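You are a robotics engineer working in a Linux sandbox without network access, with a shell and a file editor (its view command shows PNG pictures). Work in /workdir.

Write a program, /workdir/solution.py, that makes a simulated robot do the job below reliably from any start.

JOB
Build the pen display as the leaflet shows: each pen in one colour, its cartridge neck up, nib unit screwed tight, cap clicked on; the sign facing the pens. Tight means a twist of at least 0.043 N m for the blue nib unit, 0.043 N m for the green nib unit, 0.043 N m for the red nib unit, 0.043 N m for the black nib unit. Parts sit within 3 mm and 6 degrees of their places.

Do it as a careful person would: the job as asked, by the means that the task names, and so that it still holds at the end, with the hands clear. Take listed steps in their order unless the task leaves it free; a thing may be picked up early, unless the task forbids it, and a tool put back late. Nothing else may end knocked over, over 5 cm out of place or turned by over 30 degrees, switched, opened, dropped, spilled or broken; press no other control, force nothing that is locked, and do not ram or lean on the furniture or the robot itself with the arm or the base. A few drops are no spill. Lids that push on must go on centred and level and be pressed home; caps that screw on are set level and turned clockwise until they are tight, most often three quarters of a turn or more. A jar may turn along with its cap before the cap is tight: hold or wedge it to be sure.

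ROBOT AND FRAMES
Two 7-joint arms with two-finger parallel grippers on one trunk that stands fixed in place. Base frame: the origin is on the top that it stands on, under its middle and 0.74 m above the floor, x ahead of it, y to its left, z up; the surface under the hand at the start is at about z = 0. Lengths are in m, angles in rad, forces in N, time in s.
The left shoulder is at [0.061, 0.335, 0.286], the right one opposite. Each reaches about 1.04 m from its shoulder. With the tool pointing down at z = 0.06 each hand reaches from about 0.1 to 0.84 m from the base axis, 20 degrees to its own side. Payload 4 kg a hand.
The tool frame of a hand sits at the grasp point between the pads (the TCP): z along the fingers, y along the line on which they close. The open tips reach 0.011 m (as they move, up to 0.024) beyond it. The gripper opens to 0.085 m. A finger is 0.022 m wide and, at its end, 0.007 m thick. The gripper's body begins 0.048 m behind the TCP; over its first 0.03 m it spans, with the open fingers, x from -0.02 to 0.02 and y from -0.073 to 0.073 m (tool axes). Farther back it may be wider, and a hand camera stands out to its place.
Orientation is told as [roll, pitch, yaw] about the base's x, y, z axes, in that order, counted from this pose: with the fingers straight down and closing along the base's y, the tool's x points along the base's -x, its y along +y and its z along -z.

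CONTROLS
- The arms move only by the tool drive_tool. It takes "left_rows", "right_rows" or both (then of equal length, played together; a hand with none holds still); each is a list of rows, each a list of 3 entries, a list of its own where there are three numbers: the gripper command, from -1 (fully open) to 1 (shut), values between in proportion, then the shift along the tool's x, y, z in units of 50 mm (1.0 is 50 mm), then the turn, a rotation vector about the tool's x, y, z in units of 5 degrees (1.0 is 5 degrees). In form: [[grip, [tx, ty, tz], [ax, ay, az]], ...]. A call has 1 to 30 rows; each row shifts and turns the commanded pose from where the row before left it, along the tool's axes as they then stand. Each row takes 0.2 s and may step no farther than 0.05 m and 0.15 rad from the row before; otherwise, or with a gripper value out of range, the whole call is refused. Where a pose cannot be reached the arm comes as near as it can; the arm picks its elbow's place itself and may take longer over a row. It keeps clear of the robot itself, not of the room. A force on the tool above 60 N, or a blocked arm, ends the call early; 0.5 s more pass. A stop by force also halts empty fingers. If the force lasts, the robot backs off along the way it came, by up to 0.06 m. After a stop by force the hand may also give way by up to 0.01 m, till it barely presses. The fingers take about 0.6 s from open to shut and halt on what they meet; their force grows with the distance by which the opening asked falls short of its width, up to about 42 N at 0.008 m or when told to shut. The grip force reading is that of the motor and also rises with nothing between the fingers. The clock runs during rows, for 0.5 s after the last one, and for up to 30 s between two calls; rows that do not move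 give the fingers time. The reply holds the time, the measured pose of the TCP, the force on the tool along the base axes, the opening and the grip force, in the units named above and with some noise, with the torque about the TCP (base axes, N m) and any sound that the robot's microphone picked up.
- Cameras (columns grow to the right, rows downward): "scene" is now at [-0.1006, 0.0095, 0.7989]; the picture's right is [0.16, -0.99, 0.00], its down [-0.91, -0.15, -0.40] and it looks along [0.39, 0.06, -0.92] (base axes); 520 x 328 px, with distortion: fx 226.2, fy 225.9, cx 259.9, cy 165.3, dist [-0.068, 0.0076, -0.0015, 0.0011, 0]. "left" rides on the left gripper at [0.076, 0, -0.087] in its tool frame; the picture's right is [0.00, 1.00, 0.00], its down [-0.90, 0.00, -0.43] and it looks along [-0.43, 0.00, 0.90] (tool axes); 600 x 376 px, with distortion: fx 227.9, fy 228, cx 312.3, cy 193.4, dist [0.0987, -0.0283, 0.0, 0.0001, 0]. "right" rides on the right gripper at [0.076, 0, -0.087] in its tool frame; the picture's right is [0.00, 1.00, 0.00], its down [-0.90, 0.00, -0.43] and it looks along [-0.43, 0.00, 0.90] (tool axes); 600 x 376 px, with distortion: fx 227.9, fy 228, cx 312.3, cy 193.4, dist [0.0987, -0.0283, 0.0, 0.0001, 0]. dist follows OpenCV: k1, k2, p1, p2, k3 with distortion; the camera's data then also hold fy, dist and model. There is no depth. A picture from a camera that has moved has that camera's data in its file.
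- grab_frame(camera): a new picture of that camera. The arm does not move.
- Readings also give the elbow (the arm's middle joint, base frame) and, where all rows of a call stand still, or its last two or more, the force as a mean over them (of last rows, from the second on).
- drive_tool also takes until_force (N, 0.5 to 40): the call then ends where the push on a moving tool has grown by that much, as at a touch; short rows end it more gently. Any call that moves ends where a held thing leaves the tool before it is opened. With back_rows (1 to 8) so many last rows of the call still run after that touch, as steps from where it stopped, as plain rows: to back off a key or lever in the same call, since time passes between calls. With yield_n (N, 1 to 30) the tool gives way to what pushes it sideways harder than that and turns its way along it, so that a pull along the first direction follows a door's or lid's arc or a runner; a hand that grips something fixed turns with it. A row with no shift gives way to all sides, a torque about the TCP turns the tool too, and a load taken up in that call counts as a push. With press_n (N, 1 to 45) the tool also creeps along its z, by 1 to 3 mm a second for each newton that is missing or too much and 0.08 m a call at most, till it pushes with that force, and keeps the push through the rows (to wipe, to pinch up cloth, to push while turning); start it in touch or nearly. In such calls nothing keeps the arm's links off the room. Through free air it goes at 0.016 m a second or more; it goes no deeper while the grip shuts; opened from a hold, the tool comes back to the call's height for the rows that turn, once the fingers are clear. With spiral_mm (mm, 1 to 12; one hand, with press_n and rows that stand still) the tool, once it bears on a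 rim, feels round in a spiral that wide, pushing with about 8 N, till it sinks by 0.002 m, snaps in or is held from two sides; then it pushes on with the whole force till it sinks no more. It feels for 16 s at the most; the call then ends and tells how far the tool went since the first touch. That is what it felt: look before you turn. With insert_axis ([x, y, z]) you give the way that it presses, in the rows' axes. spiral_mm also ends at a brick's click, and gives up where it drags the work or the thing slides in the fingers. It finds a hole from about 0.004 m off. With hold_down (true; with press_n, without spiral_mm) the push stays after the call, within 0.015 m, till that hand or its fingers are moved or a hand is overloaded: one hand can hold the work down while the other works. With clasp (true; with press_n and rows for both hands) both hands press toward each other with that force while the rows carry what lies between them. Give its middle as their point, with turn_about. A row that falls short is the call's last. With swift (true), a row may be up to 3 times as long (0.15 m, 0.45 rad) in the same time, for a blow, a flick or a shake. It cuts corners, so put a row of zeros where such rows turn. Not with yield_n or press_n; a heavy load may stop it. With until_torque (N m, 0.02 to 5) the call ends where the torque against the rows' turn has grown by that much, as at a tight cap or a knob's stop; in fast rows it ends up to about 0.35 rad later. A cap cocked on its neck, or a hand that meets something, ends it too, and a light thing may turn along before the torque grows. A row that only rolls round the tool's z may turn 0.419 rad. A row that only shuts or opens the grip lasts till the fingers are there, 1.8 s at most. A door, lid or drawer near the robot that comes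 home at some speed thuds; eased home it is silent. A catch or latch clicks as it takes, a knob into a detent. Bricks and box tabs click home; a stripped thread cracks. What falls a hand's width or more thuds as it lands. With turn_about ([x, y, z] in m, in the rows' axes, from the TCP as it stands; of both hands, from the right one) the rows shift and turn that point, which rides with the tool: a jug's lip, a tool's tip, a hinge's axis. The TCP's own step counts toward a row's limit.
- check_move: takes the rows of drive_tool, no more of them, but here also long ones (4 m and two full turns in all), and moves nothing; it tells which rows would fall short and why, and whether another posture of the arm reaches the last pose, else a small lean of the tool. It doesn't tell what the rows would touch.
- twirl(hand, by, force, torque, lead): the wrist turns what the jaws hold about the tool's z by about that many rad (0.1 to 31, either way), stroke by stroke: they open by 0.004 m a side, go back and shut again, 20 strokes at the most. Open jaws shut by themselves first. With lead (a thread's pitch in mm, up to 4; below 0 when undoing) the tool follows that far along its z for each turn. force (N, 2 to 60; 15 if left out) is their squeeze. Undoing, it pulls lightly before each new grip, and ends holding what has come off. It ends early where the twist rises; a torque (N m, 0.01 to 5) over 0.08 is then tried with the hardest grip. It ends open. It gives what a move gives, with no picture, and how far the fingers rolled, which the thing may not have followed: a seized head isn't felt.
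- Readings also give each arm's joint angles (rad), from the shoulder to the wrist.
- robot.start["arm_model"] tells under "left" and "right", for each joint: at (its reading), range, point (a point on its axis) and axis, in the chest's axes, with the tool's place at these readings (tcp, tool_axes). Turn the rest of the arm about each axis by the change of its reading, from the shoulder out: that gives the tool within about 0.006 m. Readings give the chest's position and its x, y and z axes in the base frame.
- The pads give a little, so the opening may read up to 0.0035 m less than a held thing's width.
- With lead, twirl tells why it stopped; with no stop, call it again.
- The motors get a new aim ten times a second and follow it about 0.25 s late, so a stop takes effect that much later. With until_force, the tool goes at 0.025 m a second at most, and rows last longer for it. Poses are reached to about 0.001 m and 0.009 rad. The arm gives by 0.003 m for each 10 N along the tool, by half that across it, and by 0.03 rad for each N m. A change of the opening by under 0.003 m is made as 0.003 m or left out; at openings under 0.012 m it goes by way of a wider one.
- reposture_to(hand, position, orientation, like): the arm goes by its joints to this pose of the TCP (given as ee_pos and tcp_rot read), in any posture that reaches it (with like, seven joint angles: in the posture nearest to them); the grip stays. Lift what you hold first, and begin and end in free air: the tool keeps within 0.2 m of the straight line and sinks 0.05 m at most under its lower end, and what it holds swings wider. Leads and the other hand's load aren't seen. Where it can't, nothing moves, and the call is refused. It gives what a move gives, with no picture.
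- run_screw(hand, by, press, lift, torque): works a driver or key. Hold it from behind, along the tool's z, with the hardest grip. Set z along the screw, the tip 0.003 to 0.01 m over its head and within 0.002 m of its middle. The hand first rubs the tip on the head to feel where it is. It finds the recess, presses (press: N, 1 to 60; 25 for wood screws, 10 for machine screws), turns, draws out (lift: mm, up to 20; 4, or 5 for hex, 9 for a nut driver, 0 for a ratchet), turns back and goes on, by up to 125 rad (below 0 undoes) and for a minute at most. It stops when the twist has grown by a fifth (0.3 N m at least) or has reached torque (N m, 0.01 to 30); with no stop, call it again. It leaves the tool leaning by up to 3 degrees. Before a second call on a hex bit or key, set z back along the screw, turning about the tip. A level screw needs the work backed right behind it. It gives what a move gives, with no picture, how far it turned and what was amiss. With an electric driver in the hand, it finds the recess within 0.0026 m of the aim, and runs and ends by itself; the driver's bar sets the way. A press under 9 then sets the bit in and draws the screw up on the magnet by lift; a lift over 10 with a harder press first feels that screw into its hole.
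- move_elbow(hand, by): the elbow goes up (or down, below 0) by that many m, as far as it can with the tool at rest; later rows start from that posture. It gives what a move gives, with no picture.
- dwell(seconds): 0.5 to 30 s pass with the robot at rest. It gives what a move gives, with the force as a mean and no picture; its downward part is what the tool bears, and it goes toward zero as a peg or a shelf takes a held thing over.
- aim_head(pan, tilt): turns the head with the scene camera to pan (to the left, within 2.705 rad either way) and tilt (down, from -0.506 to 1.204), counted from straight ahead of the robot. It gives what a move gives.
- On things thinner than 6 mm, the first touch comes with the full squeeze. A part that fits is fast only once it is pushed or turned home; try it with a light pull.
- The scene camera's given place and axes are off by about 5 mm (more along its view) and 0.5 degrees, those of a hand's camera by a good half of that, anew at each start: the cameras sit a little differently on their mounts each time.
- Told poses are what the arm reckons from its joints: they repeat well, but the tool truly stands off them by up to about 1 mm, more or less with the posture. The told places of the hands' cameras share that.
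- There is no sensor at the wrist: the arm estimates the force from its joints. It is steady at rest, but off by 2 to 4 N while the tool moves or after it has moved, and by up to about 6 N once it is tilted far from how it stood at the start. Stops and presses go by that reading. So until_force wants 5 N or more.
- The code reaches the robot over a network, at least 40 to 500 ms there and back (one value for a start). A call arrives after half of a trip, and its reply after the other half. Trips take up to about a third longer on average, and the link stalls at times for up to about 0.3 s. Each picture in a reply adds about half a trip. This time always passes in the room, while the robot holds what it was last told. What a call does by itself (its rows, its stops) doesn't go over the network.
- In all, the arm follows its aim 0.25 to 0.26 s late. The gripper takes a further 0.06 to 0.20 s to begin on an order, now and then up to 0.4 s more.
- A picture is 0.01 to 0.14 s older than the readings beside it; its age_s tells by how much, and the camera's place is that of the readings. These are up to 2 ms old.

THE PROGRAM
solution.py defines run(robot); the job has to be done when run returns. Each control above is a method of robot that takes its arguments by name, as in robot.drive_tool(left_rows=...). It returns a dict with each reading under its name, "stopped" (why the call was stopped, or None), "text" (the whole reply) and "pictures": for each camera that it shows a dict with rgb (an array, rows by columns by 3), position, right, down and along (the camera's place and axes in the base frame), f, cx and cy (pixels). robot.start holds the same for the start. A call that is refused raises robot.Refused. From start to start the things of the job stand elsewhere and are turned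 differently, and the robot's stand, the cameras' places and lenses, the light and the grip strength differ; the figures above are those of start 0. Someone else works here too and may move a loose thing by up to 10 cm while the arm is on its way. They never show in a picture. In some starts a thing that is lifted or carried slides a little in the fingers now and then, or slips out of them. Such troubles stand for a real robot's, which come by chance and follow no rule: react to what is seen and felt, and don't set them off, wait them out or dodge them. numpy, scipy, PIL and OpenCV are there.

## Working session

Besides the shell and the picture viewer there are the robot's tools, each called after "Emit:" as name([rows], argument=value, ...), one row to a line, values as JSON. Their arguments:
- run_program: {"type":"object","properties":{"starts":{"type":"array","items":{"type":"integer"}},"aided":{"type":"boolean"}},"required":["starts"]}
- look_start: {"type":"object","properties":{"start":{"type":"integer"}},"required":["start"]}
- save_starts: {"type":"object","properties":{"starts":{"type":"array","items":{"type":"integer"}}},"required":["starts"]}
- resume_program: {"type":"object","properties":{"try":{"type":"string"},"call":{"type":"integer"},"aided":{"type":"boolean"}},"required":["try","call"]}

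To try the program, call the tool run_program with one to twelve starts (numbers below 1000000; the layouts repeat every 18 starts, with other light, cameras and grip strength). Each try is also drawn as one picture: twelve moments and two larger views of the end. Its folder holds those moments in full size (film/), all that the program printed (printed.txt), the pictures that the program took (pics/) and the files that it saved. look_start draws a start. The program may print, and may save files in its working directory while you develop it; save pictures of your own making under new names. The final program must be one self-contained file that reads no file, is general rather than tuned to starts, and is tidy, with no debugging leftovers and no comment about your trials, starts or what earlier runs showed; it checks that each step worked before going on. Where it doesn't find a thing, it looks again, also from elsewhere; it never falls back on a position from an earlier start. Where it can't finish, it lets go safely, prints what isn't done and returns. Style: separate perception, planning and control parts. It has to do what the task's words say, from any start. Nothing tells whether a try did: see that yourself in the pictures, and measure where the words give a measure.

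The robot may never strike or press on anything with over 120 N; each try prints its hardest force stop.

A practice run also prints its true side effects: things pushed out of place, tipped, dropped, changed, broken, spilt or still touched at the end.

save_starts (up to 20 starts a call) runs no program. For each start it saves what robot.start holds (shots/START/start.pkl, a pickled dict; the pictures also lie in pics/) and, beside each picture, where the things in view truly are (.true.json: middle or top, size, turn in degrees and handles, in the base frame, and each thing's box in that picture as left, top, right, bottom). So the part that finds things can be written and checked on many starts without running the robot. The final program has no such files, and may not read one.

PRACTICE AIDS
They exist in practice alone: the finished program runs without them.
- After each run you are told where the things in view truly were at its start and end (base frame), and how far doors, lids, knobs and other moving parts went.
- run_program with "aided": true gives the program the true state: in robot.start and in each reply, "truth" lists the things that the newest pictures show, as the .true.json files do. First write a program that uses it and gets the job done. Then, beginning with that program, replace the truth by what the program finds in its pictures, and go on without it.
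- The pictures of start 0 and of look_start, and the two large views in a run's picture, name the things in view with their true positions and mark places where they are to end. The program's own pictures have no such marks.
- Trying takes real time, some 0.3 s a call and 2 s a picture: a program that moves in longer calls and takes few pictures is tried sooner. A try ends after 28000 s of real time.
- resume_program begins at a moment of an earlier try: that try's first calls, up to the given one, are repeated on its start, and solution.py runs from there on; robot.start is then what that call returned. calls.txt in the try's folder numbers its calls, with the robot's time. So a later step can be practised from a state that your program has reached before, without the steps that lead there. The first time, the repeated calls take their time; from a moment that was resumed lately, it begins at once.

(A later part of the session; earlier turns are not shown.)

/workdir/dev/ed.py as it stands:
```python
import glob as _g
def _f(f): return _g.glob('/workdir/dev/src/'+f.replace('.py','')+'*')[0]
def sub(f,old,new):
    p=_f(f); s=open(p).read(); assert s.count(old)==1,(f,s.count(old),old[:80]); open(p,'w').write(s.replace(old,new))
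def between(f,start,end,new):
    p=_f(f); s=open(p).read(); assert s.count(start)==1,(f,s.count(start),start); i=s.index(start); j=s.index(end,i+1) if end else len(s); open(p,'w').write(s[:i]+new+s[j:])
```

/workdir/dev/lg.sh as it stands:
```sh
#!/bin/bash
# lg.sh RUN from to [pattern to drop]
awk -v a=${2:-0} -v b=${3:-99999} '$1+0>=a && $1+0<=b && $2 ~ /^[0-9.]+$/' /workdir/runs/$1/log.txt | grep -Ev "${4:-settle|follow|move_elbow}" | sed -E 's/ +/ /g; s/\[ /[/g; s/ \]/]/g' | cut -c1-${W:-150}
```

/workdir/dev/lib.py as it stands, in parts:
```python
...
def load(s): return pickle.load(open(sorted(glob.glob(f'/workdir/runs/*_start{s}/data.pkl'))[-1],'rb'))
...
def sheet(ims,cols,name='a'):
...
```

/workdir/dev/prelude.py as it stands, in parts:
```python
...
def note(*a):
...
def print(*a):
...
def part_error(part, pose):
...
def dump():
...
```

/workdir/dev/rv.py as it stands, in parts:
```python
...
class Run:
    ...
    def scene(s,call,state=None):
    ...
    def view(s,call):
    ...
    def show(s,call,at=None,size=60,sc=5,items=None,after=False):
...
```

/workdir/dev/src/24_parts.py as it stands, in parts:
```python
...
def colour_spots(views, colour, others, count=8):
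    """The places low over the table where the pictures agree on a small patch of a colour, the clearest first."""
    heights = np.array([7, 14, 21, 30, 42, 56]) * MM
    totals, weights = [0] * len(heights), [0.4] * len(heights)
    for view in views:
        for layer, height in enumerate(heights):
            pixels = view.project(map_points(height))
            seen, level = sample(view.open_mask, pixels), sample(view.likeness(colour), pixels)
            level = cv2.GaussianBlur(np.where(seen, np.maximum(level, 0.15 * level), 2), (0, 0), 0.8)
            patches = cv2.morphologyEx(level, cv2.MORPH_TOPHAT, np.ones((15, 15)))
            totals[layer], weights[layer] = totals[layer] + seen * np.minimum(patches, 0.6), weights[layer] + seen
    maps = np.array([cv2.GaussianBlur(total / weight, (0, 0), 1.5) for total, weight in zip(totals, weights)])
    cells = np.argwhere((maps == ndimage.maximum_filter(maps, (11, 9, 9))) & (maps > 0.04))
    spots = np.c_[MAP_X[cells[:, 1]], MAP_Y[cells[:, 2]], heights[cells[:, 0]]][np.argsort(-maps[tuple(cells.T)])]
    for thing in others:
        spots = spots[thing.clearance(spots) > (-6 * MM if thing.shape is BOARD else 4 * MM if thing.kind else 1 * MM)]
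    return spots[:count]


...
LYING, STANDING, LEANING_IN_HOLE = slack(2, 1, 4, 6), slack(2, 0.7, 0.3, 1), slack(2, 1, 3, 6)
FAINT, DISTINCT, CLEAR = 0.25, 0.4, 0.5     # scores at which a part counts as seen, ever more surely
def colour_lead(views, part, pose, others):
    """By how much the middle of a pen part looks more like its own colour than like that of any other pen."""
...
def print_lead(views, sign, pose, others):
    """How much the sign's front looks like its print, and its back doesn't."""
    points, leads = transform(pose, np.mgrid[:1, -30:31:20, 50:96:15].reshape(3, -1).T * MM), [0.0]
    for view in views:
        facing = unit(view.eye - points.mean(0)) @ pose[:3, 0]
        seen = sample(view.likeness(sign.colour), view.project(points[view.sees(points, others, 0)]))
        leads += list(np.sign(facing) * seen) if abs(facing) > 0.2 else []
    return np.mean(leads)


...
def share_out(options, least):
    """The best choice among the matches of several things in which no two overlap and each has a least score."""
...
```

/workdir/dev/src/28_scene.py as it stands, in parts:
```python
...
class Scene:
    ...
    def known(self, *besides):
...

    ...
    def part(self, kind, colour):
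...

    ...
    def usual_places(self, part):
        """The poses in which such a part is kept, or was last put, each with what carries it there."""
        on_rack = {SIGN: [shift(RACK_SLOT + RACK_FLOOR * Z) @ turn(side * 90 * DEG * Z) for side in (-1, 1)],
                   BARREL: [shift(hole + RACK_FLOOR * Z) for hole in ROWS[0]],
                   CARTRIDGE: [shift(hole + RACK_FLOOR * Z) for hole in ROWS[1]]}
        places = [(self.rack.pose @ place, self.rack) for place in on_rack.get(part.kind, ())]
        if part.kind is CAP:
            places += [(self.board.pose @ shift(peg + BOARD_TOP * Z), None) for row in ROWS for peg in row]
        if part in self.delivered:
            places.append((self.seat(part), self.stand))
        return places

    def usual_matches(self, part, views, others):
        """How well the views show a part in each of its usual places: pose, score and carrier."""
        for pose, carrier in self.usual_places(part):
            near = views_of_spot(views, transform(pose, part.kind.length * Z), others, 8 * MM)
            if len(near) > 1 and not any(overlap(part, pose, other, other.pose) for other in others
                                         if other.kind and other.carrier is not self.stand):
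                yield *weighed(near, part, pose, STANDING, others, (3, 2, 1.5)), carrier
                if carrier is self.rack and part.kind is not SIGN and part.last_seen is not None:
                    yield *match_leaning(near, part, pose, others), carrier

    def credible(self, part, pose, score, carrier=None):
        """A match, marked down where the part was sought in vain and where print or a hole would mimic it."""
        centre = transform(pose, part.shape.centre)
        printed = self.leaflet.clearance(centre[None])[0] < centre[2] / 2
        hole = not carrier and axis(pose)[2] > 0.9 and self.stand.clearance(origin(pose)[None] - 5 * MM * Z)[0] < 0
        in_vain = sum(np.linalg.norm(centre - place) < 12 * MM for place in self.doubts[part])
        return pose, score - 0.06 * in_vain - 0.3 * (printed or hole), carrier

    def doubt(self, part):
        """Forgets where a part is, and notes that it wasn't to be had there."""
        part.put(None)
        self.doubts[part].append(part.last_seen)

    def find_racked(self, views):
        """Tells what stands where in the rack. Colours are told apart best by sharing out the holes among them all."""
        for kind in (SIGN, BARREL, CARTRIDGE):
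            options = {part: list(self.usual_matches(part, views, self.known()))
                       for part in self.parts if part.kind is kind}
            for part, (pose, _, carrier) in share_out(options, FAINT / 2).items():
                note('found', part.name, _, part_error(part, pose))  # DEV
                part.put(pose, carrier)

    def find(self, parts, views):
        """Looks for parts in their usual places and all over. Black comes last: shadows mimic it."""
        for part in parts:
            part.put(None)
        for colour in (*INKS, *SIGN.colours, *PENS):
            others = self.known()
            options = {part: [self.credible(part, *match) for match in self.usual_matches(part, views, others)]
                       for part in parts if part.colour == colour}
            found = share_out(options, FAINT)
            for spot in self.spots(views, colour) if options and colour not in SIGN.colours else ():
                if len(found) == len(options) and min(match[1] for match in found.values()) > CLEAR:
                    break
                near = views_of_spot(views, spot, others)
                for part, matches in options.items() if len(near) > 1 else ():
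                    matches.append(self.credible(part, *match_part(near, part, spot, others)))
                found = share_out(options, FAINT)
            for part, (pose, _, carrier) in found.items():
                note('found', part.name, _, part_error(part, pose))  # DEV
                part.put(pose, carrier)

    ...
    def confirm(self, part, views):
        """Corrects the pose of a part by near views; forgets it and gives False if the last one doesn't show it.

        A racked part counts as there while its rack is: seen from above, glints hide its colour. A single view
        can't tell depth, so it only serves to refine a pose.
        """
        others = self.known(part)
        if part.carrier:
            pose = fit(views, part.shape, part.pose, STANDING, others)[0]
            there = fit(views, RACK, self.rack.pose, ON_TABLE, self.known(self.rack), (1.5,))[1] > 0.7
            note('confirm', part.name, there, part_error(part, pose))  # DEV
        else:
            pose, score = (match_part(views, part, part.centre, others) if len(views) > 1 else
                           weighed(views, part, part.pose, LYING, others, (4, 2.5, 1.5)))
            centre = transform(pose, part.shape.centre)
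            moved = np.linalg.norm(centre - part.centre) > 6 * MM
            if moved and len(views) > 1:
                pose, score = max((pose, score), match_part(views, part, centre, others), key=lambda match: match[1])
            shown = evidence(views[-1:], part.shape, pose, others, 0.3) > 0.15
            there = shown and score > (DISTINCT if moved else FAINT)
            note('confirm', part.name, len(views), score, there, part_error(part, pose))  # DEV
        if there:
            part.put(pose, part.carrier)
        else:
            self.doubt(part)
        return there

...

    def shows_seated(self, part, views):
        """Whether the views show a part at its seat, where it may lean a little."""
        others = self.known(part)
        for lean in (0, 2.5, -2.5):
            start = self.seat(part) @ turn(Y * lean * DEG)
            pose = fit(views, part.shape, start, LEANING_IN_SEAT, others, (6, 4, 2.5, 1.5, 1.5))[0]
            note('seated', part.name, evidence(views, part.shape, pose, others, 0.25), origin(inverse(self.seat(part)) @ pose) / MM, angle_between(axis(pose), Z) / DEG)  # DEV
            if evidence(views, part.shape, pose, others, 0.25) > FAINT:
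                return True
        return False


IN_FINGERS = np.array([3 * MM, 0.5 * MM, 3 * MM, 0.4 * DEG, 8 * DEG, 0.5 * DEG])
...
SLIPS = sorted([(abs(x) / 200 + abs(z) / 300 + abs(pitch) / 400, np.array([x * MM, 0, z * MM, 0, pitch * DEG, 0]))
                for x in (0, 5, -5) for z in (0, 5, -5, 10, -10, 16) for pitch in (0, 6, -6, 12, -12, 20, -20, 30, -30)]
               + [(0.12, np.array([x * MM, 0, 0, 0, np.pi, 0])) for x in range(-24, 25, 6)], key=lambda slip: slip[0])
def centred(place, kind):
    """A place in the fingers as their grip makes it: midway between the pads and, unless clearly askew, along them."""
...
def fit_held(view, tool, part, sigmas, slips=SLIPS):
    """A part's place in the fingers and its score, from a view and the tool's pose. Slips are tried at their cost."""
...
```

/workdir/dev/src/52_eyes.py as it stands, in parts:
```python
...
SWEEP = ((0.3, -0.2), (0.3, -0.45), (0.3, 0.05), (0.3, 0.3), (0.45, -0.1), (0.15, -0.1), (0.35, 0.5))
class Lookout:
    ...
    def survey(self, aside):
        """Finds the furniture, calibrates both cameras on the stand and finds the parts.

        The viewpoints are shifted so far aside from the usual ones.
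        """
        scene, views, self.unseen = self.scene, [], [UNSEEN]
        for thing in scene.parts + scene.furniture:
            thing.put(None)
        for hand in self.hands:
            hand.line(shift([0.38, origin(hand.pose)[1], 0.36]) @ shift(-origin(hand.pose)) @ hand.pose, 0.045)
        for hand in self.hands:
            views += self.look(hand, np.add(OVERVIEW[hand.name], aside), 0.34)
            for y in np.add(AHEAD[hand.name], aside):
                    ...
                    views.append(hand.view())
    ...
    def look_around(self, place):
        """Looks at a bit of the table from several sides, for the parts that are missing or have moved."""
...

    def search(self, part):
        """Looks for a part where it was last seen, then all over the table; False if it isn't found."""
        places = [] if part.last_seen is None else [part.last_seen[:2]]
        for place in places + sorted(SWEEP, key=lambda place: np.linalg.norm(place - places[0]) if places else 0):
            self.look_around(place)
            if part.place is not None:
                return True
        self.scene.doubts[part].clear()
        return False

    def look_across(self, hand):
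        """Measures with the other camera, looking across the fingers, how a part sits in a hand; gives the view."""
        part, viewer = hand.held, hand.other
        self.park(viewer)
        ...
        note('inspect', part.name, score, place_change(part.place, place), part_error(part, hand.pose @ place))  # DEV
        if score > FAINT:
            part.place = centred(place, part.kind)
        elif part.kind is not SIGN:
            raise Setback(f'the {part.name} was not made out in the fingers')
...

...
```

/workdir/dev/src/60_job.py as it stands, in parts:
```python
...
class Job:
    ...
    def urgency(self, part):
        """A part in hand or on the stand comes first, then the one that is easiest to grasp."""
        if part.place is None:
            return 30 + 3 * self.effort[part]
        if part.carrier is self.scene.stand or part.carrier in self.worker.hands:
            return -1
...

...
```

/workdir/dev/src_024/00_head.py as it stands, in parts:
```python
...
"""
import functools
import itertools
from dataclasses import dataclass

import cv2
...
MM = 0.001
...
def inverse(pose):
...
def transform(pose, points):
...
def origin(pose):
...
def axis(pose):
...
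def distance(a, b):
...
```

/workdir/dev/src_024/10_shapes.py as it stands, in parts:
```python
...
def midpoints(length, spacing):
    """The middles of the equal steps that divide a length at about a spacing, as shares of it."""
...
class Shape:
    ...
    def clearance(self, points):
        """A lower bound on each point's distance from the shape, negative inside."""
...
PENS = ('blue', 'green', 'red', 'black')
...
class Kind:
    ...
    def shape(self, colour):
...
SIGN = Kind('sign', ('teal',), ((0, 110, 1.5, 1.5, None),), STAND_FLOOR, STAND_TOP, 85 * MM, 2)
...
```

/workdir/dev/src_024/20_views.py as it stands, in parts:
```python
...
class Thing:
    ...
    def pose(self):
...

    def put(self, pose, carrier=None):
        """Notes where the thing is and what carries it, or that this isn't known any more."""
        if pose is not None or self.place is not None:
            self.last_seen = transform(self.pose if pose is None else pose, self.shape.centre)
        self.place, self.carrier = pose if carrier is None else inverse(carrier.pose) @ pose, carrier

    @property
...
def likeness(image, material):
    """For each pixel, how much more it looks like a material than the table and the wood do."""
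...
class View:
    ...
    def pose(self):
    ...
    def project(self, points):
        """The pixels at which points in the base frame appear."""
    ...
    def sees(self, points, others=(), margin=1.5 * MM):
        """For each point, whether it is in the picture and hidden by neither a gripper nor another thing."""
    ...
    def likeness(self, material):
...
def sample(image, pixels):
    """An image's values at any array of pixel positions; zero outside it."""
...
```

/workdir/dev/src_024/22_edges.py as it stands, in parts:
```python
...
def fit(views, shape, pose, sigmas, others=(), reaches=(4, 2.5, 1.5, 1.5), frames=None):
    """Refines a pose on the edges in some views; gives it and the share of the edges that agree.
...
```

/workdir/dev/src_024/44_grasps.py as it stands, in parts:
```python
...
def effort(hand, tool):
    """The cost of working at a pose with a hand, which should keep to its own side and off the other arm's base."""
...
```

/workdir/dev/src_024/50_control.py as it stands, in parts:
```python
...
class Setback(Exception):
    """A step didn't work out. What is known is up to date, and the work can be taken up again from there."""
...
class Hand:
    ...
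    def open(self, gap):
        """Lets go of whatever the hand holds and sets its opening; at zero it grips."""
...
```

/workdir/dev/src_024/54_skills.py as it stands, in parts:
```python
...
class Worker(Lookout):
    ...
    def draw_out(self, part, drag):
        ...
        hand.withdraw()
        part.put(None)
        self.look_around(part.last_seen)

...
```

```bash
cd /workdir; W=140 dev/lg.sh 024_start123 640 1000 "settle|follow|move_elbow|check|seated" | head -120
```

```text
 645 994.9 confirm black nib unit 2 0.61 True at [263.78 -272.27 20.26] tilt 94
 647 997.4 take black nib unit left 15.30 3.83 9.70 28.40
 653 1005.8 shut 12.00 12.40 [0.05 -0.04 0.47]
 654 1007.5 == black nib unit 2
 660 1019.7 == black nib unit 3
 669 1032.7 confirm black nib unit 2 0.64 True at [446.98 260.83 6.25] tilt 99
 670 1032.7 take black nib unit left 0.23 3.42 0.00 33.20
 676 1041.7 shut 16.80 17.20 [-0.06 0.65 -0.03]
 677 1043.0 ! left drive_tool stopped in row 4 (left hand): the held thing left the tool; the commanded pose is now the measured one []
 677 1043.0 PRINT Setback: the black nib unit slipped out of the fingers.
 677 1043.0 == red nib unit 1
 686 1058.5 confirm red nib unit 2 0.61 True at [225.69 -303.09 18.98] tilt 100
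 687 1058.5 take red nib unit left 21.50 0.15 8.15 33.00
 693 1067.8 shut 16.80 17.00 [0.99 0.09 -0.56]
 694 1069.5 == red nib unit 2
 700 1081.7 == red nib unit 3
 709 1092.4 confirm red nib unit 2 0.56 True at [440.78 267.23 9.37] tilt 95
 710 1092.4 take red nib unit left 0.05 4.00 0.00 33.20
 716 1101.5 shut 17.30 17.20 [-0.24 0.31 0.61]
 717 1103.1 == red nib unit 4
 723 1112.3 inspect red nib unit 0.65 d[-2.77 0.08 3.74] r[0. -14.96 0.03] at [302.41 1.75 260.43] tilt 80
 735 1129.2 shut 12.00 12.40 [0.52 -0.33 -0.33]
 737 1131.9 == red nib unit 5
 746 1143.9 inspect red nib unit 0.71 d[-0.99 0.36 -1.49] r[-0.01 -1.83 -0.02] at [329.78 -19.01 278.75] tilt 45
 750 1148.4 inspect2 0.70 d[0. 1.32 -0.] r[-0.6 0. -0.02] d[0.68 0. 0.07] r[-0. -0.18 0.01]
 756 1156.5 barrel 0.93 [-0.35 0.54 -0.02]
 756 1156.5 hover right [0.73 -0.12 -0.32]
 756 1156.5 own view 0.78 [1.14 -0.36] d[0.18 0.78 0.18] r[0.1 -0.98 -0.]
 761 1163.0 lowered red nib unit [0. 0. 0.] [-0.05 0.38 6.16]
 763 1165.8 == red nib unit 6
 767 1168.3 barrel 0.69 [-0.88 0.81 -0.]
 767 1168.3 hover right [-1.13 0.35 0.42]
 774 1240.0 twirl 15.01 None 19.20 [1.37 -1.38 1.76]
 775 1275.9 twirl 3.98 the twist at the wrist rose to the torque asked for 19.50 [1.27 -0.58 0.36]
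 776 1287.5 twirl 0.21 the twist at the wrist rose to the torque asked for 19.20 [1.57 -0.28 0.16]
 777 1289.1 == green nib unit 1
 786 1304.3 confirm green nib unit 2 0.58 True at [180.6 -321.15 5.62] tilt 103
 792 1316.0 drag green nib unit right False 16.97 [-15.34 94.77 0.] False [0.89 -0.26 0.04]
 815 1349.0 found green nib unit 0.66 at [167.83 -227.84 6.52] tilt 103
 815 1349.0 found black nib unit 0.33 at [171.53 -227.43 6.] tilt 99
 815 1349.0 == green nib unit 2
 820 1372.2 ! right drive_tool ["roached as far as the arm can: row 1 (row 1: the arm would meet the robot's body; short by 0.01 m and 0.0 r
 825 1373.9 ! right drive_tool ["oached as far as the arm can: row 1 (row 1: the arm would meet the robot's body; short by 0.016 m and 0.0 r
 826 1380.3 ! right reposture_to []
 837 1394.4 confirm green nib unit 2 0.72 True at [167.46 -226.6 6.88] tilt 102
 837 1394.4 PRINT Setback: the green nib unit called for another approach.
 837 1394.4 == green nib unit 3
 851 1447.9 confirm green nib unit 2 0.37 True at [167.81 -227.58 6.69] tilt 101
 858 1469.5 drag green nib unit right False 20.24 [6.84 4.16 -0.] False [-0.64 -0.19 0.11]
 878 1491.8 found black nib unit 0.28 at [272.91 -190.83 15.52] tilt 116
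 878 1491.8 found green nib unit 0.65 at [167.71 -227.57 6.43] tilt 101
 878 1491.8 == black nib unit 4
 887 1506.9 confirm black nib unit 2 0.26 True at [272.14 -190.27 12.99] tilt 116
 889 1508.8 take black nib unit right 4.37 2.86 3.35 33.20
 895 1517.0 shut 0.00 17.20 [0.34 -1.02 0.43]
 917 1540.9 found black nib unit 0.31 at [276.39 -388.1 19.79] tilt 101
 917 1540.9 PRINT Setback: the fingers did not close on the black nib unit.
 917 1540.9 == green nib unit 4
 929 1576.9 confirm green nib unit 2 0.70 True at [167.38 -226.39 6.09] tilt 101
 930 1576.9 take green nib unit left 7.40 2.96 0.30 33.20
 936 1585.7 shut 17.30 17.20 [0.16 0.07 0.17]
 937 1587.3 == green nib unit 5
 943 1597.1 inspect green nib unit 0.56 d[-0.13 -0.12 0.97] r[-0.01 -1.74 0.09] at [306.83 -0.99 259.69] tilt 89
 955 1614.4 shut 12.50 12.40 [-0.29 -0.1 0.24]
 957 1617.2 == green nib unit 6
 966 1630.4 inspect green nib unit 0.73 d[-0.55 -0.23 -0.36] r[0.09 1.94 -0.] at [329.25 -17.46 278.54] tilt 45
 970 1635.0 inspect2 0.63 d[-0. 1.38 -0.] r[-0.16 -0. 0.] d[0.43 0. 0.] r[0. -0.43 0.]
 976 1643.1 barrel 0.92 [-0.02 0.7 -0.]
 976 1643.1 hover right [0.71 1.56 -0.17]
 976 1643.1 own view 0.71 [2. 1.16] d[-0.95 1.36 0.07] r[-0.85 -2.04 -0.]
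 981 1649.5 lowered green nib unit [0. 0. 0.] [0.36 -0.24 6.49]
 983 1652.0 == green nib unit 7
 987 1655.8 barrel 0.65 [-0.21 0.15 -0.]
 987 1655.8 hover right [-0.45 -0.81 0.03]
 994 1725.8 twirl 14.31 None 19.50 [-0.74 0.98 4.52]
 995 1764.3 twirl 4.55 the twist at the wrist rose to the torque asked for 20.00 [-0.04 0.38 4.52]
 996 1776.1 twirl 0.04 the twist at the wrist rose to the torque asked for 18.90 [0.06 0.68 4.82]
 997 1777.5 == black nib unit 5
```

```bash
cd /workdir; cat > /tmp/s1.py <<'E'
import glob,re,os,numpy as np
rows=[]
for d in sorted(glob.glob('/workdir/runs/0[2]*')):
    if not os.path.exists(d+'/log.txt'): continue
    pend={}
    L=[l.split() for l in open(d+'/log.txt')]
    cur=None
    for w in L:
        if len(w)<4: continue
        t=' '.join(w[2:])
        m=re.match(r'found (.*?) ([\d.]+) at \[\s*(\S+)\s+(\S+)\s+(\S+)',t)
        if m:
            pend.setdefault(m[1],[]).append((int(w[0]),float(m[2]),np.array([float(m[3]),float(m[4])]),'f')); continue
        m=re.match(r'confirm (.*?) (\d) ([-\d.]+) (True|False) at \[\s*(\S+)\s+(\S+)',t)
        if m:
            pend.setdefault(m[1],[]).append((int(w[0]),float(m[3]),np.array([float(m[5]),float(m[6])]),'c'+m[4][0])); continue
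        m=re.match(r'take (.*?) (left|right)',t)
        if m: cur=m[1]; continue
        if w[2]=='shut' and cur:
            ok=float(w[3])>2
            if ok and pend.get(cur):
                P=pend[cur][-1][2]
                for c,s,p,k in pend.pop(cur): rows.append((os.path.basename(d),cur,c,s,k,np.linalg.norm(p-P)))
            cur=None
    for n,v in pend.items():
        for c,s,p,k in v: rows.append((os.path.basename(d),n,c,s,k,-1))
for k in ('f','cT'):
  for blk in (True,False):
    R=[r for r in rows if r[4]==k and ('black' in r[1])==blk and ('barrel' not in r[1] and 'cartr' not in r[1] or r[2]>400)]
    print(k,'black' if blk else 'colour','near',np.histogram([r[3] for r in R if 0<=r[5]<110],[0,.3,.35,.4,.45,.5,.55,1])[0],'far/never',np.histogram([r[3] for r in R if not 0<=r[5]<110],[0,.3,.35,.4,.45,.5,.55,1])[0])
for r in rows:
    if r[4] in('f','cT') and r[3]<.47 and ('barrel' not in r[1] and 'cartr' not in r[1] or r[2]>400): print(r[0],r[1],r[2],r[3],r[4],round(r[5]))
E
python /tmp/s1.py
```

```text
f black near [ 0  1  0  3 10 20 46] far/never [14  8  3  2  1  4  9]
f colour near [  1   1   2   4   7   9 312] far/never [ 1  0  5  9  7  4 68]
cT black near [ 1  1  0  2  6  7 48] far/never [2 0 1 1 1 0 0]
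cT colour near [  0   0   2   2   6  11 236] far/never [0 1 5 2 4 7 6]
020_start40 green nib unit 154 0.46 f 0
020_start40 blue nib unit 154 0.35 f 0
020_start40 black nib unit 154 0.34 f 0
020_start40 red nib unit 154 0.4 f 3
020_start40 black cap 154 0.44 f 0
020_start40 blue cap 154 0.3 f 0
020_start40 red cap 154 0.38 f 0
020_start40 green cap 154 0.41 f 0
020_start43 red barrel 443 0.43 f -1
020_start51 blue nib unit 156 0.44 f 0
020_start51 black cap 156 0.4 f 0
020_start53 purple ink bottle 153 0.44 f -1
020_start53 green nib unit 153 0.41 f -1
020_start53 red nib unit 153 0.29 f -1
020_start53 red cap 153 0.38 f -1
020_start53 black nib unit 153 0.43 f -1
021_start45 green nib unit 820 0.43 f -1
021_start45 green nib unit 900 0.45 cT -1
021_start45 green nib unit 940 0.39 cT -1
021_start45 green nib unit 1327 0.44 f -1
021_start45 green nib unit 1353 0.37 cT -1
021_start45 green nib unit 1379 0.33 cT -1
021_start45 green nib unit 1394 0.44 cT -1
021_start45 green nib unit 1423 0.44 f -1
021_start45 green nib unit 1434 0.38 cT -1
021_start45 green nib unit 1465 0.45 f -1
021_start45 green nib unit 1476 0.37 cT -1
021_start45 green nib unit 1508 0.44 f -1
021_start45 green nib unit 1519 0.38 cT -1
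021_start45 green nib unit 1549 0.46 f -1
021_start45 green nib unit 1607 0.46 f -1
021_start45 green nib unit 1619 0.44 cT -1
021_start45 green nib unit 1649 0.44 f -1
021_start45 green nib unit 1713 0.39 f -1
021_start45 green nib unit 1754 0.39 f -1
021_start45 green nib unit 1797 0.39 f -1
021_start45 green nib unit 1838 0.39 f -1
021_start57 green cap 907 0.46 cT 0
021_start57 black cap 1169 0.3 cT 0
021_start59 orange ink bottle 1321 0.44 cT 0
021_start62 black nib unit 842 0.28 f 206
021_start62 black nib unit 886 0.3 f 234
021_start62 black nib unit 914 0.45 f 0
021_start68 black cap 152 0.29 f 164
023_start45 green nib unit 900 0.45 cT 33
024_start109 black cartridge 590 0.42 cT 131
024_start109 red cartridge 1176 0.29 f 19
024_start110 blue cap 151 0.42 f -1
024_start110 red cartridge 635 0.45 cT -1
024_start111 green cap 884 0.39 cT 0
024_start112 black nib unit 726 0.28 cT 0
024_start113 black cap 154 0.44 f 5
024_start113 orange ink bottle 1558 0.45 cT 0
024_start114 black cap 1132 0.44 cT 1
024_start117 orange ink bottle 149 0.41 f 13
024_start117 orange ink bottle 1380 0.41 cT 0
024_start123 green nib unit 851 0.37 cT 1
024_start123 black nib unit 815 0.33 f -1
024_start123 black nib unit 878 0.28 f -1
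024_start123 black nib unit 887 0.26 cT -1
024_start123 black nib unit 917 0.31 f -1
024_start123 black nib unit 1024 0.33 f -1
024_start123 black nib unit 1051 0.25 f -1
024_start123 black nib unit 1108 0.34 f -1
024_start123 black nib unit 1117 0.35 cT -1
024_start123 black nib unit 1163 0.25 f -1
024_start123 black nib unit 1213 0.26 f -1
024_start123 black nib unit 1253 0.35 f -1
024_start123 black nib unit 1335 0.28 f -1
024_start123 black nib unit 1413 0.3 f -1
024_start123 black nib unit 1440 0.26 f -1
024_start123 black nib unit 1470 0.29 f -1
024_start123 black nib unit 1518 0.31 f -1
024_start123 black nib unit 1560 0.25 f -1
024_start123 black nib unit 1635 0.42 f -1
024_start123 black nib unit 1713 0.28 f -1
024_start123 black nib unit 1723 0.26 cT -1
024_start123 black nib unit 1752 0.26 f -1
024_start123 black nib unit 1779 0.35 f -1
024_start123 black nib unit 1831 0.35 f -1
024_start123 black nib unit 1889 0.27 f -1
024_start123 black nib unit 1919 0.31 f -1
024_start123 black nib unit 1928 0.29 f -1
024_start125 black cap 1264 0.43 cT 14
```

```bash
cd /workdir; W=150 dev/lg.sh 024_start109 743 1260 "settle|follow|move_elbow|check|seated|inspect|own view|barrel 0|hover|lowered" | head -70; echo; W=150 dev/lg.sh 024_start110 520 900 "settle|follow|move_elbow|check|seated|own view|barrel 0|hover|lowered|inspect2" | head -60
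```

```text
 743 1119.5 PRINT Setback: there was no way to the place of the red cartridge.
 743 1119.5 == red cartridge 7
 752 1134.5 == red cartridge 8
 764 1153.7 confirm red cartridge 2 0.16 False at [350.99 -5.18 3.82] tilt 90
 782 1173.3 PRINT Setback: the red cartridge was not where it had been seen.
 782 1173.3 == black cartridge 2
 791 1210.7 found black cartridge 0.67 at [286.35 -0.15 3.38] tilt 90
 791 1210.7 confirm orange ink bottle 2 0.76 True at [357.45 -98.43 16.58] tilt 91
 792 1210.7 take orange ink bottle right 0.56 4.00 0.00 50.40
 798 1220.6 shut 33.30 34.40 [-0.02 -0.07 0.62]
 799 1222.2 == black cartridge 3
 805 1231.7 == black cartridge 4
 814 1242.9 confirm black cartridge 2 0.67 True at [286.51 -0.31 3.78] tilt 91
 815 1242.9 take black cartridge right 0.19 3.59 0.00 22.80
 821 1251.4 shut 6.80 6.80 [0.7 0.81 1.14]
 822 1253.8 == black cartridge 5
 842 1284.8 shut 6.80 6.80 [0.23 -0.2 -0.47]
 844 1287.4 == black cartridge 6
 871 1324.3 == red cartridge 9
1016 1538.1 PRINT Setback: the red cartridge was not found.
1016 1538.1 == red cartridge 18
1176 1764.5 found red cartridge 0.29 at [173.12 389.76 27.54] tilt 91
1176 1764.5 == red cartridge 19
1180 1781.5 ! left drive_tool stopped in row 17 (left hand): the force on the tool passed its limit at 60 N (the readings are from after the stop); th
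1182 1794.0 ! left reposture_to []
1182 1794.0 PRINT Setback: the left arm did not get where it was sent.
1182 1794.0 == red cartridge 20
1190 1812.4 confirm red cartridge 2 0.26 False at [192.06 405.69 59.68] tilt 0
1208 1836.4 found red cartridge 0.55 at [183.08 405.53 43.31] tilt 0
1208 1836.4 PRINT Setback: the red cartridge was not where it had been seen.
1208 1836.4 == red cartridge 21
1211 1841.5 ! left reposture_to []
1212 1843.0 ! right reposture_to []
1217 1848.1 confirm red cartridge True at [182.74 405.35 42.99] tilt 0
1218 1848.1 take red cartridge left 2.71 4.00 2.00 20.80
1224 1856.5 shut 6.80 6.80 [0.07 0.82 0.29]
1225 1858.2 == red cartridge 22

 520 725.5 == black cartridge 2
 526 731.9 inspect black cartridge 0.44 d[-21.59 -0.08 7.08] r[0.05 -19.12 -0.01] at [313.87 21.33 280.9] tilt 45
 543 756.2 inspect black cartridge 0.36 d[-15.2 -0.08 -9.39] r[0.06 -11.46 0.02] at [327.88 31.17 291.45] tilt 48
 560 780.9 == red cartridge 8
 569 791.4 confirm red cartridge 2 0.23 False at [436.9 154.92 4.94] tilt 93
 588 812.4 PRINT Setback: the red cartridge was not where it had been seen.
 588 812.4 == red cartridge 9
 623 860.9 found red cartridge 0.67 at [282.19 -128.83 33.92] tilt 91
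 623 860.9 == red cartridge 10
 635 903.5 confirm red cartridge 2 0.45 True at [285. -128.13 33.35] tilt 90
 642 939.7 drag red cartridge right False 10.84 [-11.92 -1.41 0.] False [0.46 0.24 -0.04]
 663 963.1 == red cartridge 11
 814 1156.6 PRINT Setback: the red cartridge was not found.
 814 1156.6 == red cartridge 20
```

```bash
cd /workdir; export OMP_NUM_THREADS=1 OPENBLAS_NUM_THREADS=1; cat > /tmp/c4.py <<'E'
exec(open('/workdir/dev/rv.py').read().split("if __name__")[0])
import re
rows=[]
def cols(views,part,pose):
    heights = [low + share * (high - low) for low, high, *_, material in part.kind.profile if not material for share in midpoints(high - low, 3)]
    points = transform(pose, np.outer(heights, Z) * MM)
    return np.vstack([sample(view.image, view.project(points[view.sees(points, (), 0)])) for view in views])
for d in sorted(glob.glob('/workdir/runs/02[014]*')):
    n=os.path.basename(d); r=Run(n); calls=sorted(r.V)
    for l in open(d+'/log.txt'):
        m=re.match(r'\s*(\d+)\s+\S+ inspect (\w+ (?:barrel|cartridge|nib unit|cap)) ([-\d.]+)',l)
        if not m: continue
        c=int(m[1]); 
        if c not in r.V: continue
        v=r.view(c); S=r.scene(c); p=S.by[m[2]]
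        if p.carrier is None: continue
        before=p.pose
        nxt=min([k for k in calls if k>c],default=None); after=before
        if nxt and r.V[nxt][4]['things'][m[2]][1]==p.carrier.name: after=p.carrier.pose@r.V[nxt][4]['things'][m[2]][0]
        rows.append((n,c,m[2],float(m[3]),cols([v],p,before),cols([v],p,after)))
pickle.dump(rows,open('/tmp/inhand.pkl','wb')); print(len(rows))
E
time python /tmp/c4.py; cat > /tmp/c5.py <<'E'
exec(open('/workdir/dev/lib.py').read())
rows=pickle.load(open('/tmp/inhand.pkl','rb'))
R=[]
for n,c,name,s,b,a in rows:
    out=[]
    for seen in (b,a):
        if not len(seen): out.append((0,'-',0)); continue
        leads = {colour: 0.06 if colour == 'black' else np.percentile(likeness(seen, colour), 65) for colour in PENS}
        own=leads.pop(name.split()[0]); out.append((own-max(leads.values()),max(leads,key=leads.get),len(seen)))
    R.append((out[1][0],n,c,name,s,out))
for col in PENS: print(col,np.percentile([r[0] for r in R if r[3].startswith(col)],[0,1,5,25,50,100]))
for r in sorted(R)[:26]: print(r[1:5],[(round(float(a),2),b,c) for a,b,c in r[5]])
print(np.percentile([r[4] for r in R],[0,1,2,5,10,25,50]))
for r in R:
    if r[4]<.46: print(r[1:5],[(round(float(a),2),b,c) for a,b,c in r[5]])
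E
python /tmp/c5.py
```

```text
833
blue [0.26 0.29 0.37 0.42 0.46 0.53]
green [0.13 0.2  0.26 0.32 0.35 0.44]
red [-0.29 -0.15 -0.04  0.4   0.44  0.52]
black [0.04 0.06 0.06 0.07 0.08 0.1 ]
('024_start110', 375, 'red cartridge', 0.27) [(-0.24, 'black', 19), (-0.29, 'black', 16)]
('024_start110', 387, 'red cartridge', 0.31) [(-0.23, 'black', 16), (-0.18, 'black', 22)]
('024_start110', 419, 'red cartridge', 0.34) [(-0.23, 'black', 22), (-0.15, 'black', 22)]
('024_start110', 447, 'red cartridge', 0.34) [(-0.16, 'black', 22), (-0.15, 'black', 22)]
('024_start110', 435, 'red cartridge', 0.34) [(-0.17, 'black', 22), (-0.14, 'black', 22)]
('024_start110', 403, 'red cartridge', 0.34) [(-0.3, 'black', 22), (-0.14, 'black', 22)]
('024_start110', 459, 'red cartridge', 0.35) [(-0.25, 'black', 21), (-0.14, 'black', 22)]
('021_start43', 893, 'red nib unit', 0.57) [(-0.12, 'black', 4), (-0.12, 'black', 4)]
('024_start109', 727, 'red cartridge', 0.31) [(-0.28, 'black', 14), (-0.08, 'black', 15)]
('024_start109', 739, 'red cartridge', 0.32) [(-0.27, 'black', 15), (-0.06, 'black', 16)]
('024_start109', 699, 'red cartridge', 0.48) [(-0.28, 'black', 14), (-0.05, 'black', 10)]
('024_start109', 715, 'red cartridge', 0.45) [(-0.29, 'black', 11), (-0.04, 'black', 14)]
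('024_start109', 687, 'red cartridge', 0.35) [(-0.21, 'black', 18), (-0.03, 'black', 14)]
('024_start110', 543, 'black cartridge', 0.36) [(0.04, 'blue', 20), (0.04, 'green', 18)]
('024_start110', 526, 'black cartridge', 0.44) [(-0.42, 'red', 18), (0.05, 'green', 20)]
('024_start117', 242, 'black barrel', 0.77) [(0.06, 'green', 17), (0.06, 'green', 16)]
('024_start118', 1158, 'black cap', 0.7) [(0.06, 'green', 6), (0.06, 'green', 6)]
('020_start47', 668, 'black nib unit', 0.7) [(0.06, 'green', 5), (0.06, 'green', 5)]
('024_start110', 173, 'black barrel', 0.76) [(0.06, 'green', 17), (0.06, 'green', 16)]
('024_start124', 1049, 'black cap', 0.75) [(0.06, 'green', 7), (0.06, 'green', 7)]
('021_start55', 1043, 'black cap', 0.75) [(0.06, 'green', 9), (0.06, 'green', 9)]
('024_start124', 1072, 'black cap', 0.76) [(0.07, 'green', 6), (0.06, 'green', 6)]
('024_start113', 698, 'black nib unit', 0.66) [(0.06, 'green', 5), (0.06, 'green', 5)]
('021_start57', 226, 'black barrel', 0.78) [(0.07, 'green', 17), (0.06, 'green', 17)]
('024_start117', 979, 'black cap', 0.72) [(0.06, 'green', 6), (0.06, 'green', 6)]
('024_start118', 1181, 'black cap', 0.75) [(0.07, 'green', 7), (0.06, 'green', 7)]
[0.27 0.35 0.48 0.59 0.64 0.7  0.74]
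('020_start49', 934, 'black nib unit', 0.43) [(0.08, 'green', 7), (0.08, 'green', 7)]
('024_start109', 687, 'red cartridge', 0.35) [(-0.21, 'black', 18), (-0.03, 'black', 14)]
('024_start109', 715, 'red cartridge', 0.45) [(-0.29, 'black', 11), (-0.04, 'black', 14)]
('024_start109', 727, 'red cartridge', 0.31) [(-0.28, 'black', 14), (-0.08, 'black', 15)]
('024_start109', 739, 'red cartridge', 0.32) [(-0.27, 'black', 15), (-0.06, 'black', 16)]
('024_start110', 375, 'red cartridge', 0.27) [(-0.24, 'black', 19), (-0.29, 'black', 16)]
('024_start110', 387, 'red cartridge', 0.31) [(-0.23, 'black', 16), (-0.18, 'black', 22)]
('024_start110', 403, 'red cartridge', 0.34) [(-0.3, 'black', 22), (-0.14, 'black', 22)]
('024_start110', 419, 'red cartridge', 0.34) [(-0.23, 'black', 22), (-0.15, 'black', 22)]
('024_start110', 435, 'red cartridge', 0.34) [(-0.17, 'black', 22), (-0.14, 'black', 22)]
('024_start110', 447, 'red cartridge', 0.34) [(-0.16, 'black', 22), (-0.15, 'black', 22)]
('024_start110', 459, 'red cartridge', 0.35) [(-0.25, 'black', 21), (-0.14, 'black', 22)]
('024_start110', 526, 'black cartridge', 0.44) [(-0.42, 'red', 18), (0.05, 'green', 20)]
('024_start110', 543, 'black cartridge', 0.36) [(0.04, 'blue', 20), (0.04, 'green', 18)]
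real	0m15.115s
user	0m13.793s
sys	0m1.088s
```

```bash
cd /workdir; export OMP_NUM_THREADS=1 OPENBLAS_NUM_THREADS=1; cat > /tmp/e1.py <<'E'
exec(open('/workdir/dev/ed.py').read())
sub('24_parts','''leads += list(np.sign(facing) * seen) if''','''leads += list(np.sign(facing) * (seen - 0.25)) if''')
sub('24_parts','''heights = np.array([7, 14, 21, 30, 42, 56]) * MM''','''heights = np.array([7, 14, 21, 28, 35, 44, 56]) * MM''')
sub('20_views','''    def put(self, pose, carrier=None):
        """Notes where the thing is and what carries it, or that this isn't known any more."""
        if pose is not None or self.place is not None:
            self.last_seen = transform(self.pose if pose is None else pose, self.shape.centre)
        self.place, self.carrier = pose if carrier is None else inverse(carrier.pose) @ pose, carrier
''','''    def put(self, pose, carrier=None, sure=True):
        """Notes where the thing is and what carries it. A guess doesn't overrule where it was last seen for sure."""
        self.place, self.carrier = pose if carrier is None else inverse(carrier.pose) @ pose, carrier
        if sure or self.last_seen is None:
            self.last_seen = self.centre

    def lose(self):
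        """Notes that it isn't known any more where the thing is."""
        if self.carrier:
            self.last_seen = self.centre
        self.place = self.carrier = None
''')
sub('28_scene','''        """The poses in which such a part is kept, or was last put, each with what carries it there."""''','''        """The poses in which such a part is kept, or was last put, each with what carries it there."""''')
sub('28_scene','''    def usual_matches(self, part, views, others):
        """How well the views show a part in each of its usual places: pose, score and carrier."""''','''    def usual_matches(self, part, views, others, leaning):
        """How well the views show a part in each of its usual places, leaning too if asked: pose, score and carrier."""''')
sub('28_scene','''if carrier is self.rack and part.kind is not SIGN and part.last_seen is not None:''','''if leaning and carrier is self.rack and part.kind is not SIGN:''')
sub('28_scene','''list(self.usual_matches(part, views, self.known()))''','''list(self.usual_matches(part, views, self.known(), False))''')
between('28_scene','    def credible(','    def find_racked(','''    def credible(self, part, pose, score, carrier=None):
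        """A match, marked down where the part is unlikely to be and where print or a hole would mimic it."""
        centre = transform(pose, part.shape.centre)
        printed = self.leaflet.clearance(centre[None])[0] < centre[2] / 2
        hole = not carrier and axis(pose)[2] > 0.9 and self.stand.clearance(origin(pose)[None] - 5 * MM * Z)[0] < 0
        in_vain = sum(np.linalg.norm(centre - place) < 12 * MM for place in self.doubts[part])
        far = not carrier and part.last_seen is not None and np.linalg.norm((centre - part.last_seen)[:2]) > 0.14
        return pose, score - 0.06 * in_vain - 0.13 * far - 0.3 * (printed or hole), carrier

    def doubt(self, part):
        """Forgets where a part is, and notes that it wasn't to be had there."""
        self.doubts[part].append(part.centre)
        part.lose()

''')
sub('28_scene','''        for part in parts:
            part.put(None)
''','''        for part in parts:
            part.lose()
''')
sub('28_scene','''self.usual_matches(part, views, others)]''','''self.usual_matches(part, views, others, True)]''')
sub('28_scene','''                found = share_out(options, FAINT)
            for part, (pose, _, carrier) in found.items():
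                note('found', part.name, _, part_error(part, pose))  # DEV
                part.put(pose, carrier)
''','''                found = share_out(options, FAINT)
            for part, (pose, score, carrier) in found.items():
                note('found', part.name, score, part_error(part, pose))  # DEV
                part.put(pose, carrier, score > DISTINCT)
''')
sub('28_scene','''            pose = fit(views, part.shape, part.pose, STANDING, others)[0]
            there =''','''            pose, score = fit(views, part.shape, part.pose, STANDING, others)
            there =''')
sub('28_scene','''            part.put(pose, part.carrier)
        else:''','''            part.put(pose, part.carrier, score > DISTINCT)
        else:''')
sub('28_scene','''    def shows_seated(''','''    def identify(self, part, view, score):
        """The part that a hand holds. If it looks more like another of its kind, the two exchange what is known."""
        hand = part.carrier
        for other in self.parts:
            if other.kind is part.kind and other.colour in PENS and other.carrier not in (hand, self.stand):
                guess = dataclasses.replace(other, place=part.place, carrier=hand)
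                place, better = fit_held(view, hand.pose, guess, IN_FINGERS, SLIPS[:1])
                if better > score + 0.2 and colour_lead([view], other, hand.pose @ place, ()) > 0:
                    part.place, part.carrier, part.last_seen = other.place, other.carrier, other.last_seen
                    other.put(hand.pose @ place, hand)
                    return other
        return part

    def shows_seated(''')
sub('50_control','part.put(None)','part.lose()')
sub('52_eyes','thing.put(None)','thing.lose()')
sub('52_eyes','''        if score > FAINT:
            part.place = centred(place, part.kind)
        elif''','''        if score < CLEAR and (held := self.scene.identify(part, view, score)) is not part:
            hand.held = held
            raise Setback(f'the {held.name} was taken for the {part.name}')
        if score > (DISTINCT if distance(place, part.place) > 6 * MM else FAINT):
            part.place = centred(place, part.kind)
        elif''')
between('52_eyes','    def search(','    def look_across(','''    def search(self, part):
        """Looks for a part where it was last seen, then all over the table; False if it isn't found."""
        places = [*SWEEP, *(thing.centre[:2] for thing in (self.scene.stand, self.scene.rack, self.scene.board))]
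        if part.last_seen is not None:
            places = sorted([part.last_seen[:2], *places], key=lambda place: np.linalg.norm(place - part.last_seen[:2]))
        for place in places:
            self.look_around(place)
            if part.place is not None:
                return True
        part.last_seen, self.scene.doubts[part] = None, []
        return False

''')
sub('60_job','''        """A part in hand or on the stand comes first, then the one that is easiest to grasp."""
        if part.place is None:
            return 30 + 3 * self.effort[part]
''','''        """A part in hand or on the stand comes first, then one just lost, then the one that is easiest to grasp."""
        if part.place is None:
            return 30 + 3 * self.effort[part] if part.last_seen is None else 0
''')
sub('00_head','''import functools
import itertools
from dataclasses import dataclass
''','''import functools
import itertools
from dataclasses import dataclass, replace
''')
sub('28_scene','dataclasses.replace(','replace(')
E
python /tmp/e1.py; sed -i 's/part.put(None)/part.lose()/' dev/src/54_skills.py; grep -n "put(None)\|last_seen" dev/src/*
```

```text
dev/src/20_views.py:16:    last_seen: np.ndarray = None
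dev/src/20_views.py:25:        if sure or self.last_seen is None:
dev/src/20_views.py:26:            self.last_seen = self.centre
dev/src/20_views.py:31:            self.last_seen = self.centre
dev/src/28_scene.py:121:        far = not carrier and part.last_seen is not None and np.linalg.norm((centre - part.last_seen)[:2]) > 0.14
dev/src/28_scene.py:214:                    part.place, part.carrier, part.last_seen = other.place, other.carrier, other.last_seen
dev/src/52_eyes.py:119:        if part.last_seen is not None:
dev/src/52_eyes.py:120:            places = sorted([part.last_seen[:2], *places], key=lambda place: np.linalg.norm(place - part.last_seen[:2]))
dev/src/52_eyes.py:125:        part.last_seen, self.scene.doubts[part] = None, []
dev/src/54_skills.py:72:            self.look_around(part.last_seen)
dev/src/54_skills.py:85:            self.look_around(part.last_seen)
dev/src/54_skills.py:110:            self.look_around(part.last_seen)
dev/src/54_skills.py:133:        self.look_around(part.last_seen)
dev/src/54_skills.py:166:        self.look_around(part.last_seen)
dev/src/60_job.py:52:            return 30 + 3 * self.effort[part] if part.last_seen is None else 0
```

```bash
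cd /workdir; export OMP_NUM_THREADS=1 OPENBLAS_NUM_THREADS=1; cat > /tmp/e1.py <<'E'
exec(open('/workdir/dev/ed.py').read())
sub('28_scene','''        far = not carrier and part.last_seen is not None and np.linalg.norm((centre - part.last_seen)[:2]) > 0.14
        return pose, score - 0.06 * in_vain - 0.13 * far - 0.3 * (printed or hole), carrier
''','''        far = part.last_seen is not None and np.linalg.norm((centre - part.last_seen)[:2]) > 0.14
        unlikely = not carrier and (far or len(self.doubts[part]) > 2)
        return pose, score - 0.06 * in_vain - 0.13 * unlikely - 0.3 * (printed or hole), carrier
''')
E
python /tmp/e1.py; cat > /tmp/c6.py <<'E'
exec(open('/workdir/dev/rv.py').read().split("if __name__")[0])
rows=pickle.load(open('/tmp/inhand.pkl','rb'))
runs={}
for n,c,name,s,b,a in rows:
    if s<0.62:
        r=runs.get(n) or runs.setdefault(n,Run(n)); v=r.view(c); S=r.scene(c); p=S.by[name]
        for q in S.parts:
            if q.carrier is S.stand: q.lose()
        h=S.identify(p,v,s)
        if h is not p or s<.5: print(n,c,name,s,'->',h.name)
VERB=True
r=Run('024_start110'); cs=[c for c in sorted(r.V) if 642<c<=814]
for i in range(0,len(cs),4):
    V=[r.view(c) for c in cs[i:i+4]]; S=r.scene(cs[i]); p=S.by['red cartridge']; p.last_seen=np.array([.28,-.13,.03]); S.find([p],V)
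    print(cs[i:i+4],None if p.place is None else p.centre/MM)
r=Run('024_start109'); cs=[c for c in sorted(r.V) if 871<c<=1016]
for i in range(0,len(cs),4):
    V=[r.view(c) for c in cs[i:i+4]]; S=r.scene(cs[i]); p=S.by['red cartridge']; S.find([p],V)
    print(cs[i:i+4],None if p.place is None else p.centre/MM)
r=Run('024_start110'); sheet([r.show(c,np.array([.275,-.13,.033]),size=70,sc=3,items=[]) for c in sorted(r.V) if 642<c<=685],4)
E
time python /tmp/c6.py
```

```text
020_start49 934 black nib unit 0.43 -> black nib unit
021_start43 577 black nib unit 0.49 -> black nib unit
021_start68 752 black nib unit 0.49 -> black nib unit
024_start109 687 red cartridge 0.35 -> black cartridge
024_start109 699 red cartridge 0.48 -> red cartridge
024_start109 715 red cartridge 0.45 -> red cartridge
024_start109 727 red cartridge 0.31 -> red cartridge
024_start109 739 red cartridge 0.32 -> red cartridge
024_start110 375 red cartridge 0.27 -> black cartridge
024_start110 387 red cartridge 0.31 -> red cartridge
024_start110 403 red cartridge 0.34 -> red cartridge
024_start110 419 red cartridge 0.34 -> red cartridge
024_start110 435 red cartridge 0.34 -> red cartridge
024_start110 447 red cartridge 0.34 -> red cartridge
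024_start110 459 red cartridge 0.35 -> red cartridge
024_start110 526 black cartridge 0.44 -> red cartridge
024_start110 543 black cartridge 0.36 -> black cartridge
024_start112 766 black nib unit 0.48 -> black nib unit
024_start121 598 red nib unit 0.48 -> red nib unit
024_start121 798 black nib unit 0.48 -> black nib unit
found red cartridge 0.59 
[650, 654, 658, 663] [ 273.98 -129.27   33.56]
found red cartridge 0.64 
[668, 673, 680, 684] [ 274.35 -129.07   33.18]
[688, 692, 696, 700] None
[704, 708, 712, 716] None
[720, 724, 729, 733] None
[740, 745, 750, 755] None
[763, 767, 771, 775] None
[782, 789, 793, 797] None
[801, 805, 810, 814] None
[877, 882, 886, 890] None
[894, 898, 902, 909] None
[914, 920, 924, 928] None
[932, 936, 940, 945] None
[950, 957, 961, 967] None
[971, 975, 979, 985] None
[989, 993, 997, 1003] None
[1007, 1011, 1016] None
real	0m13.172s
user	0m13.197s
sys	0m0.375s
```

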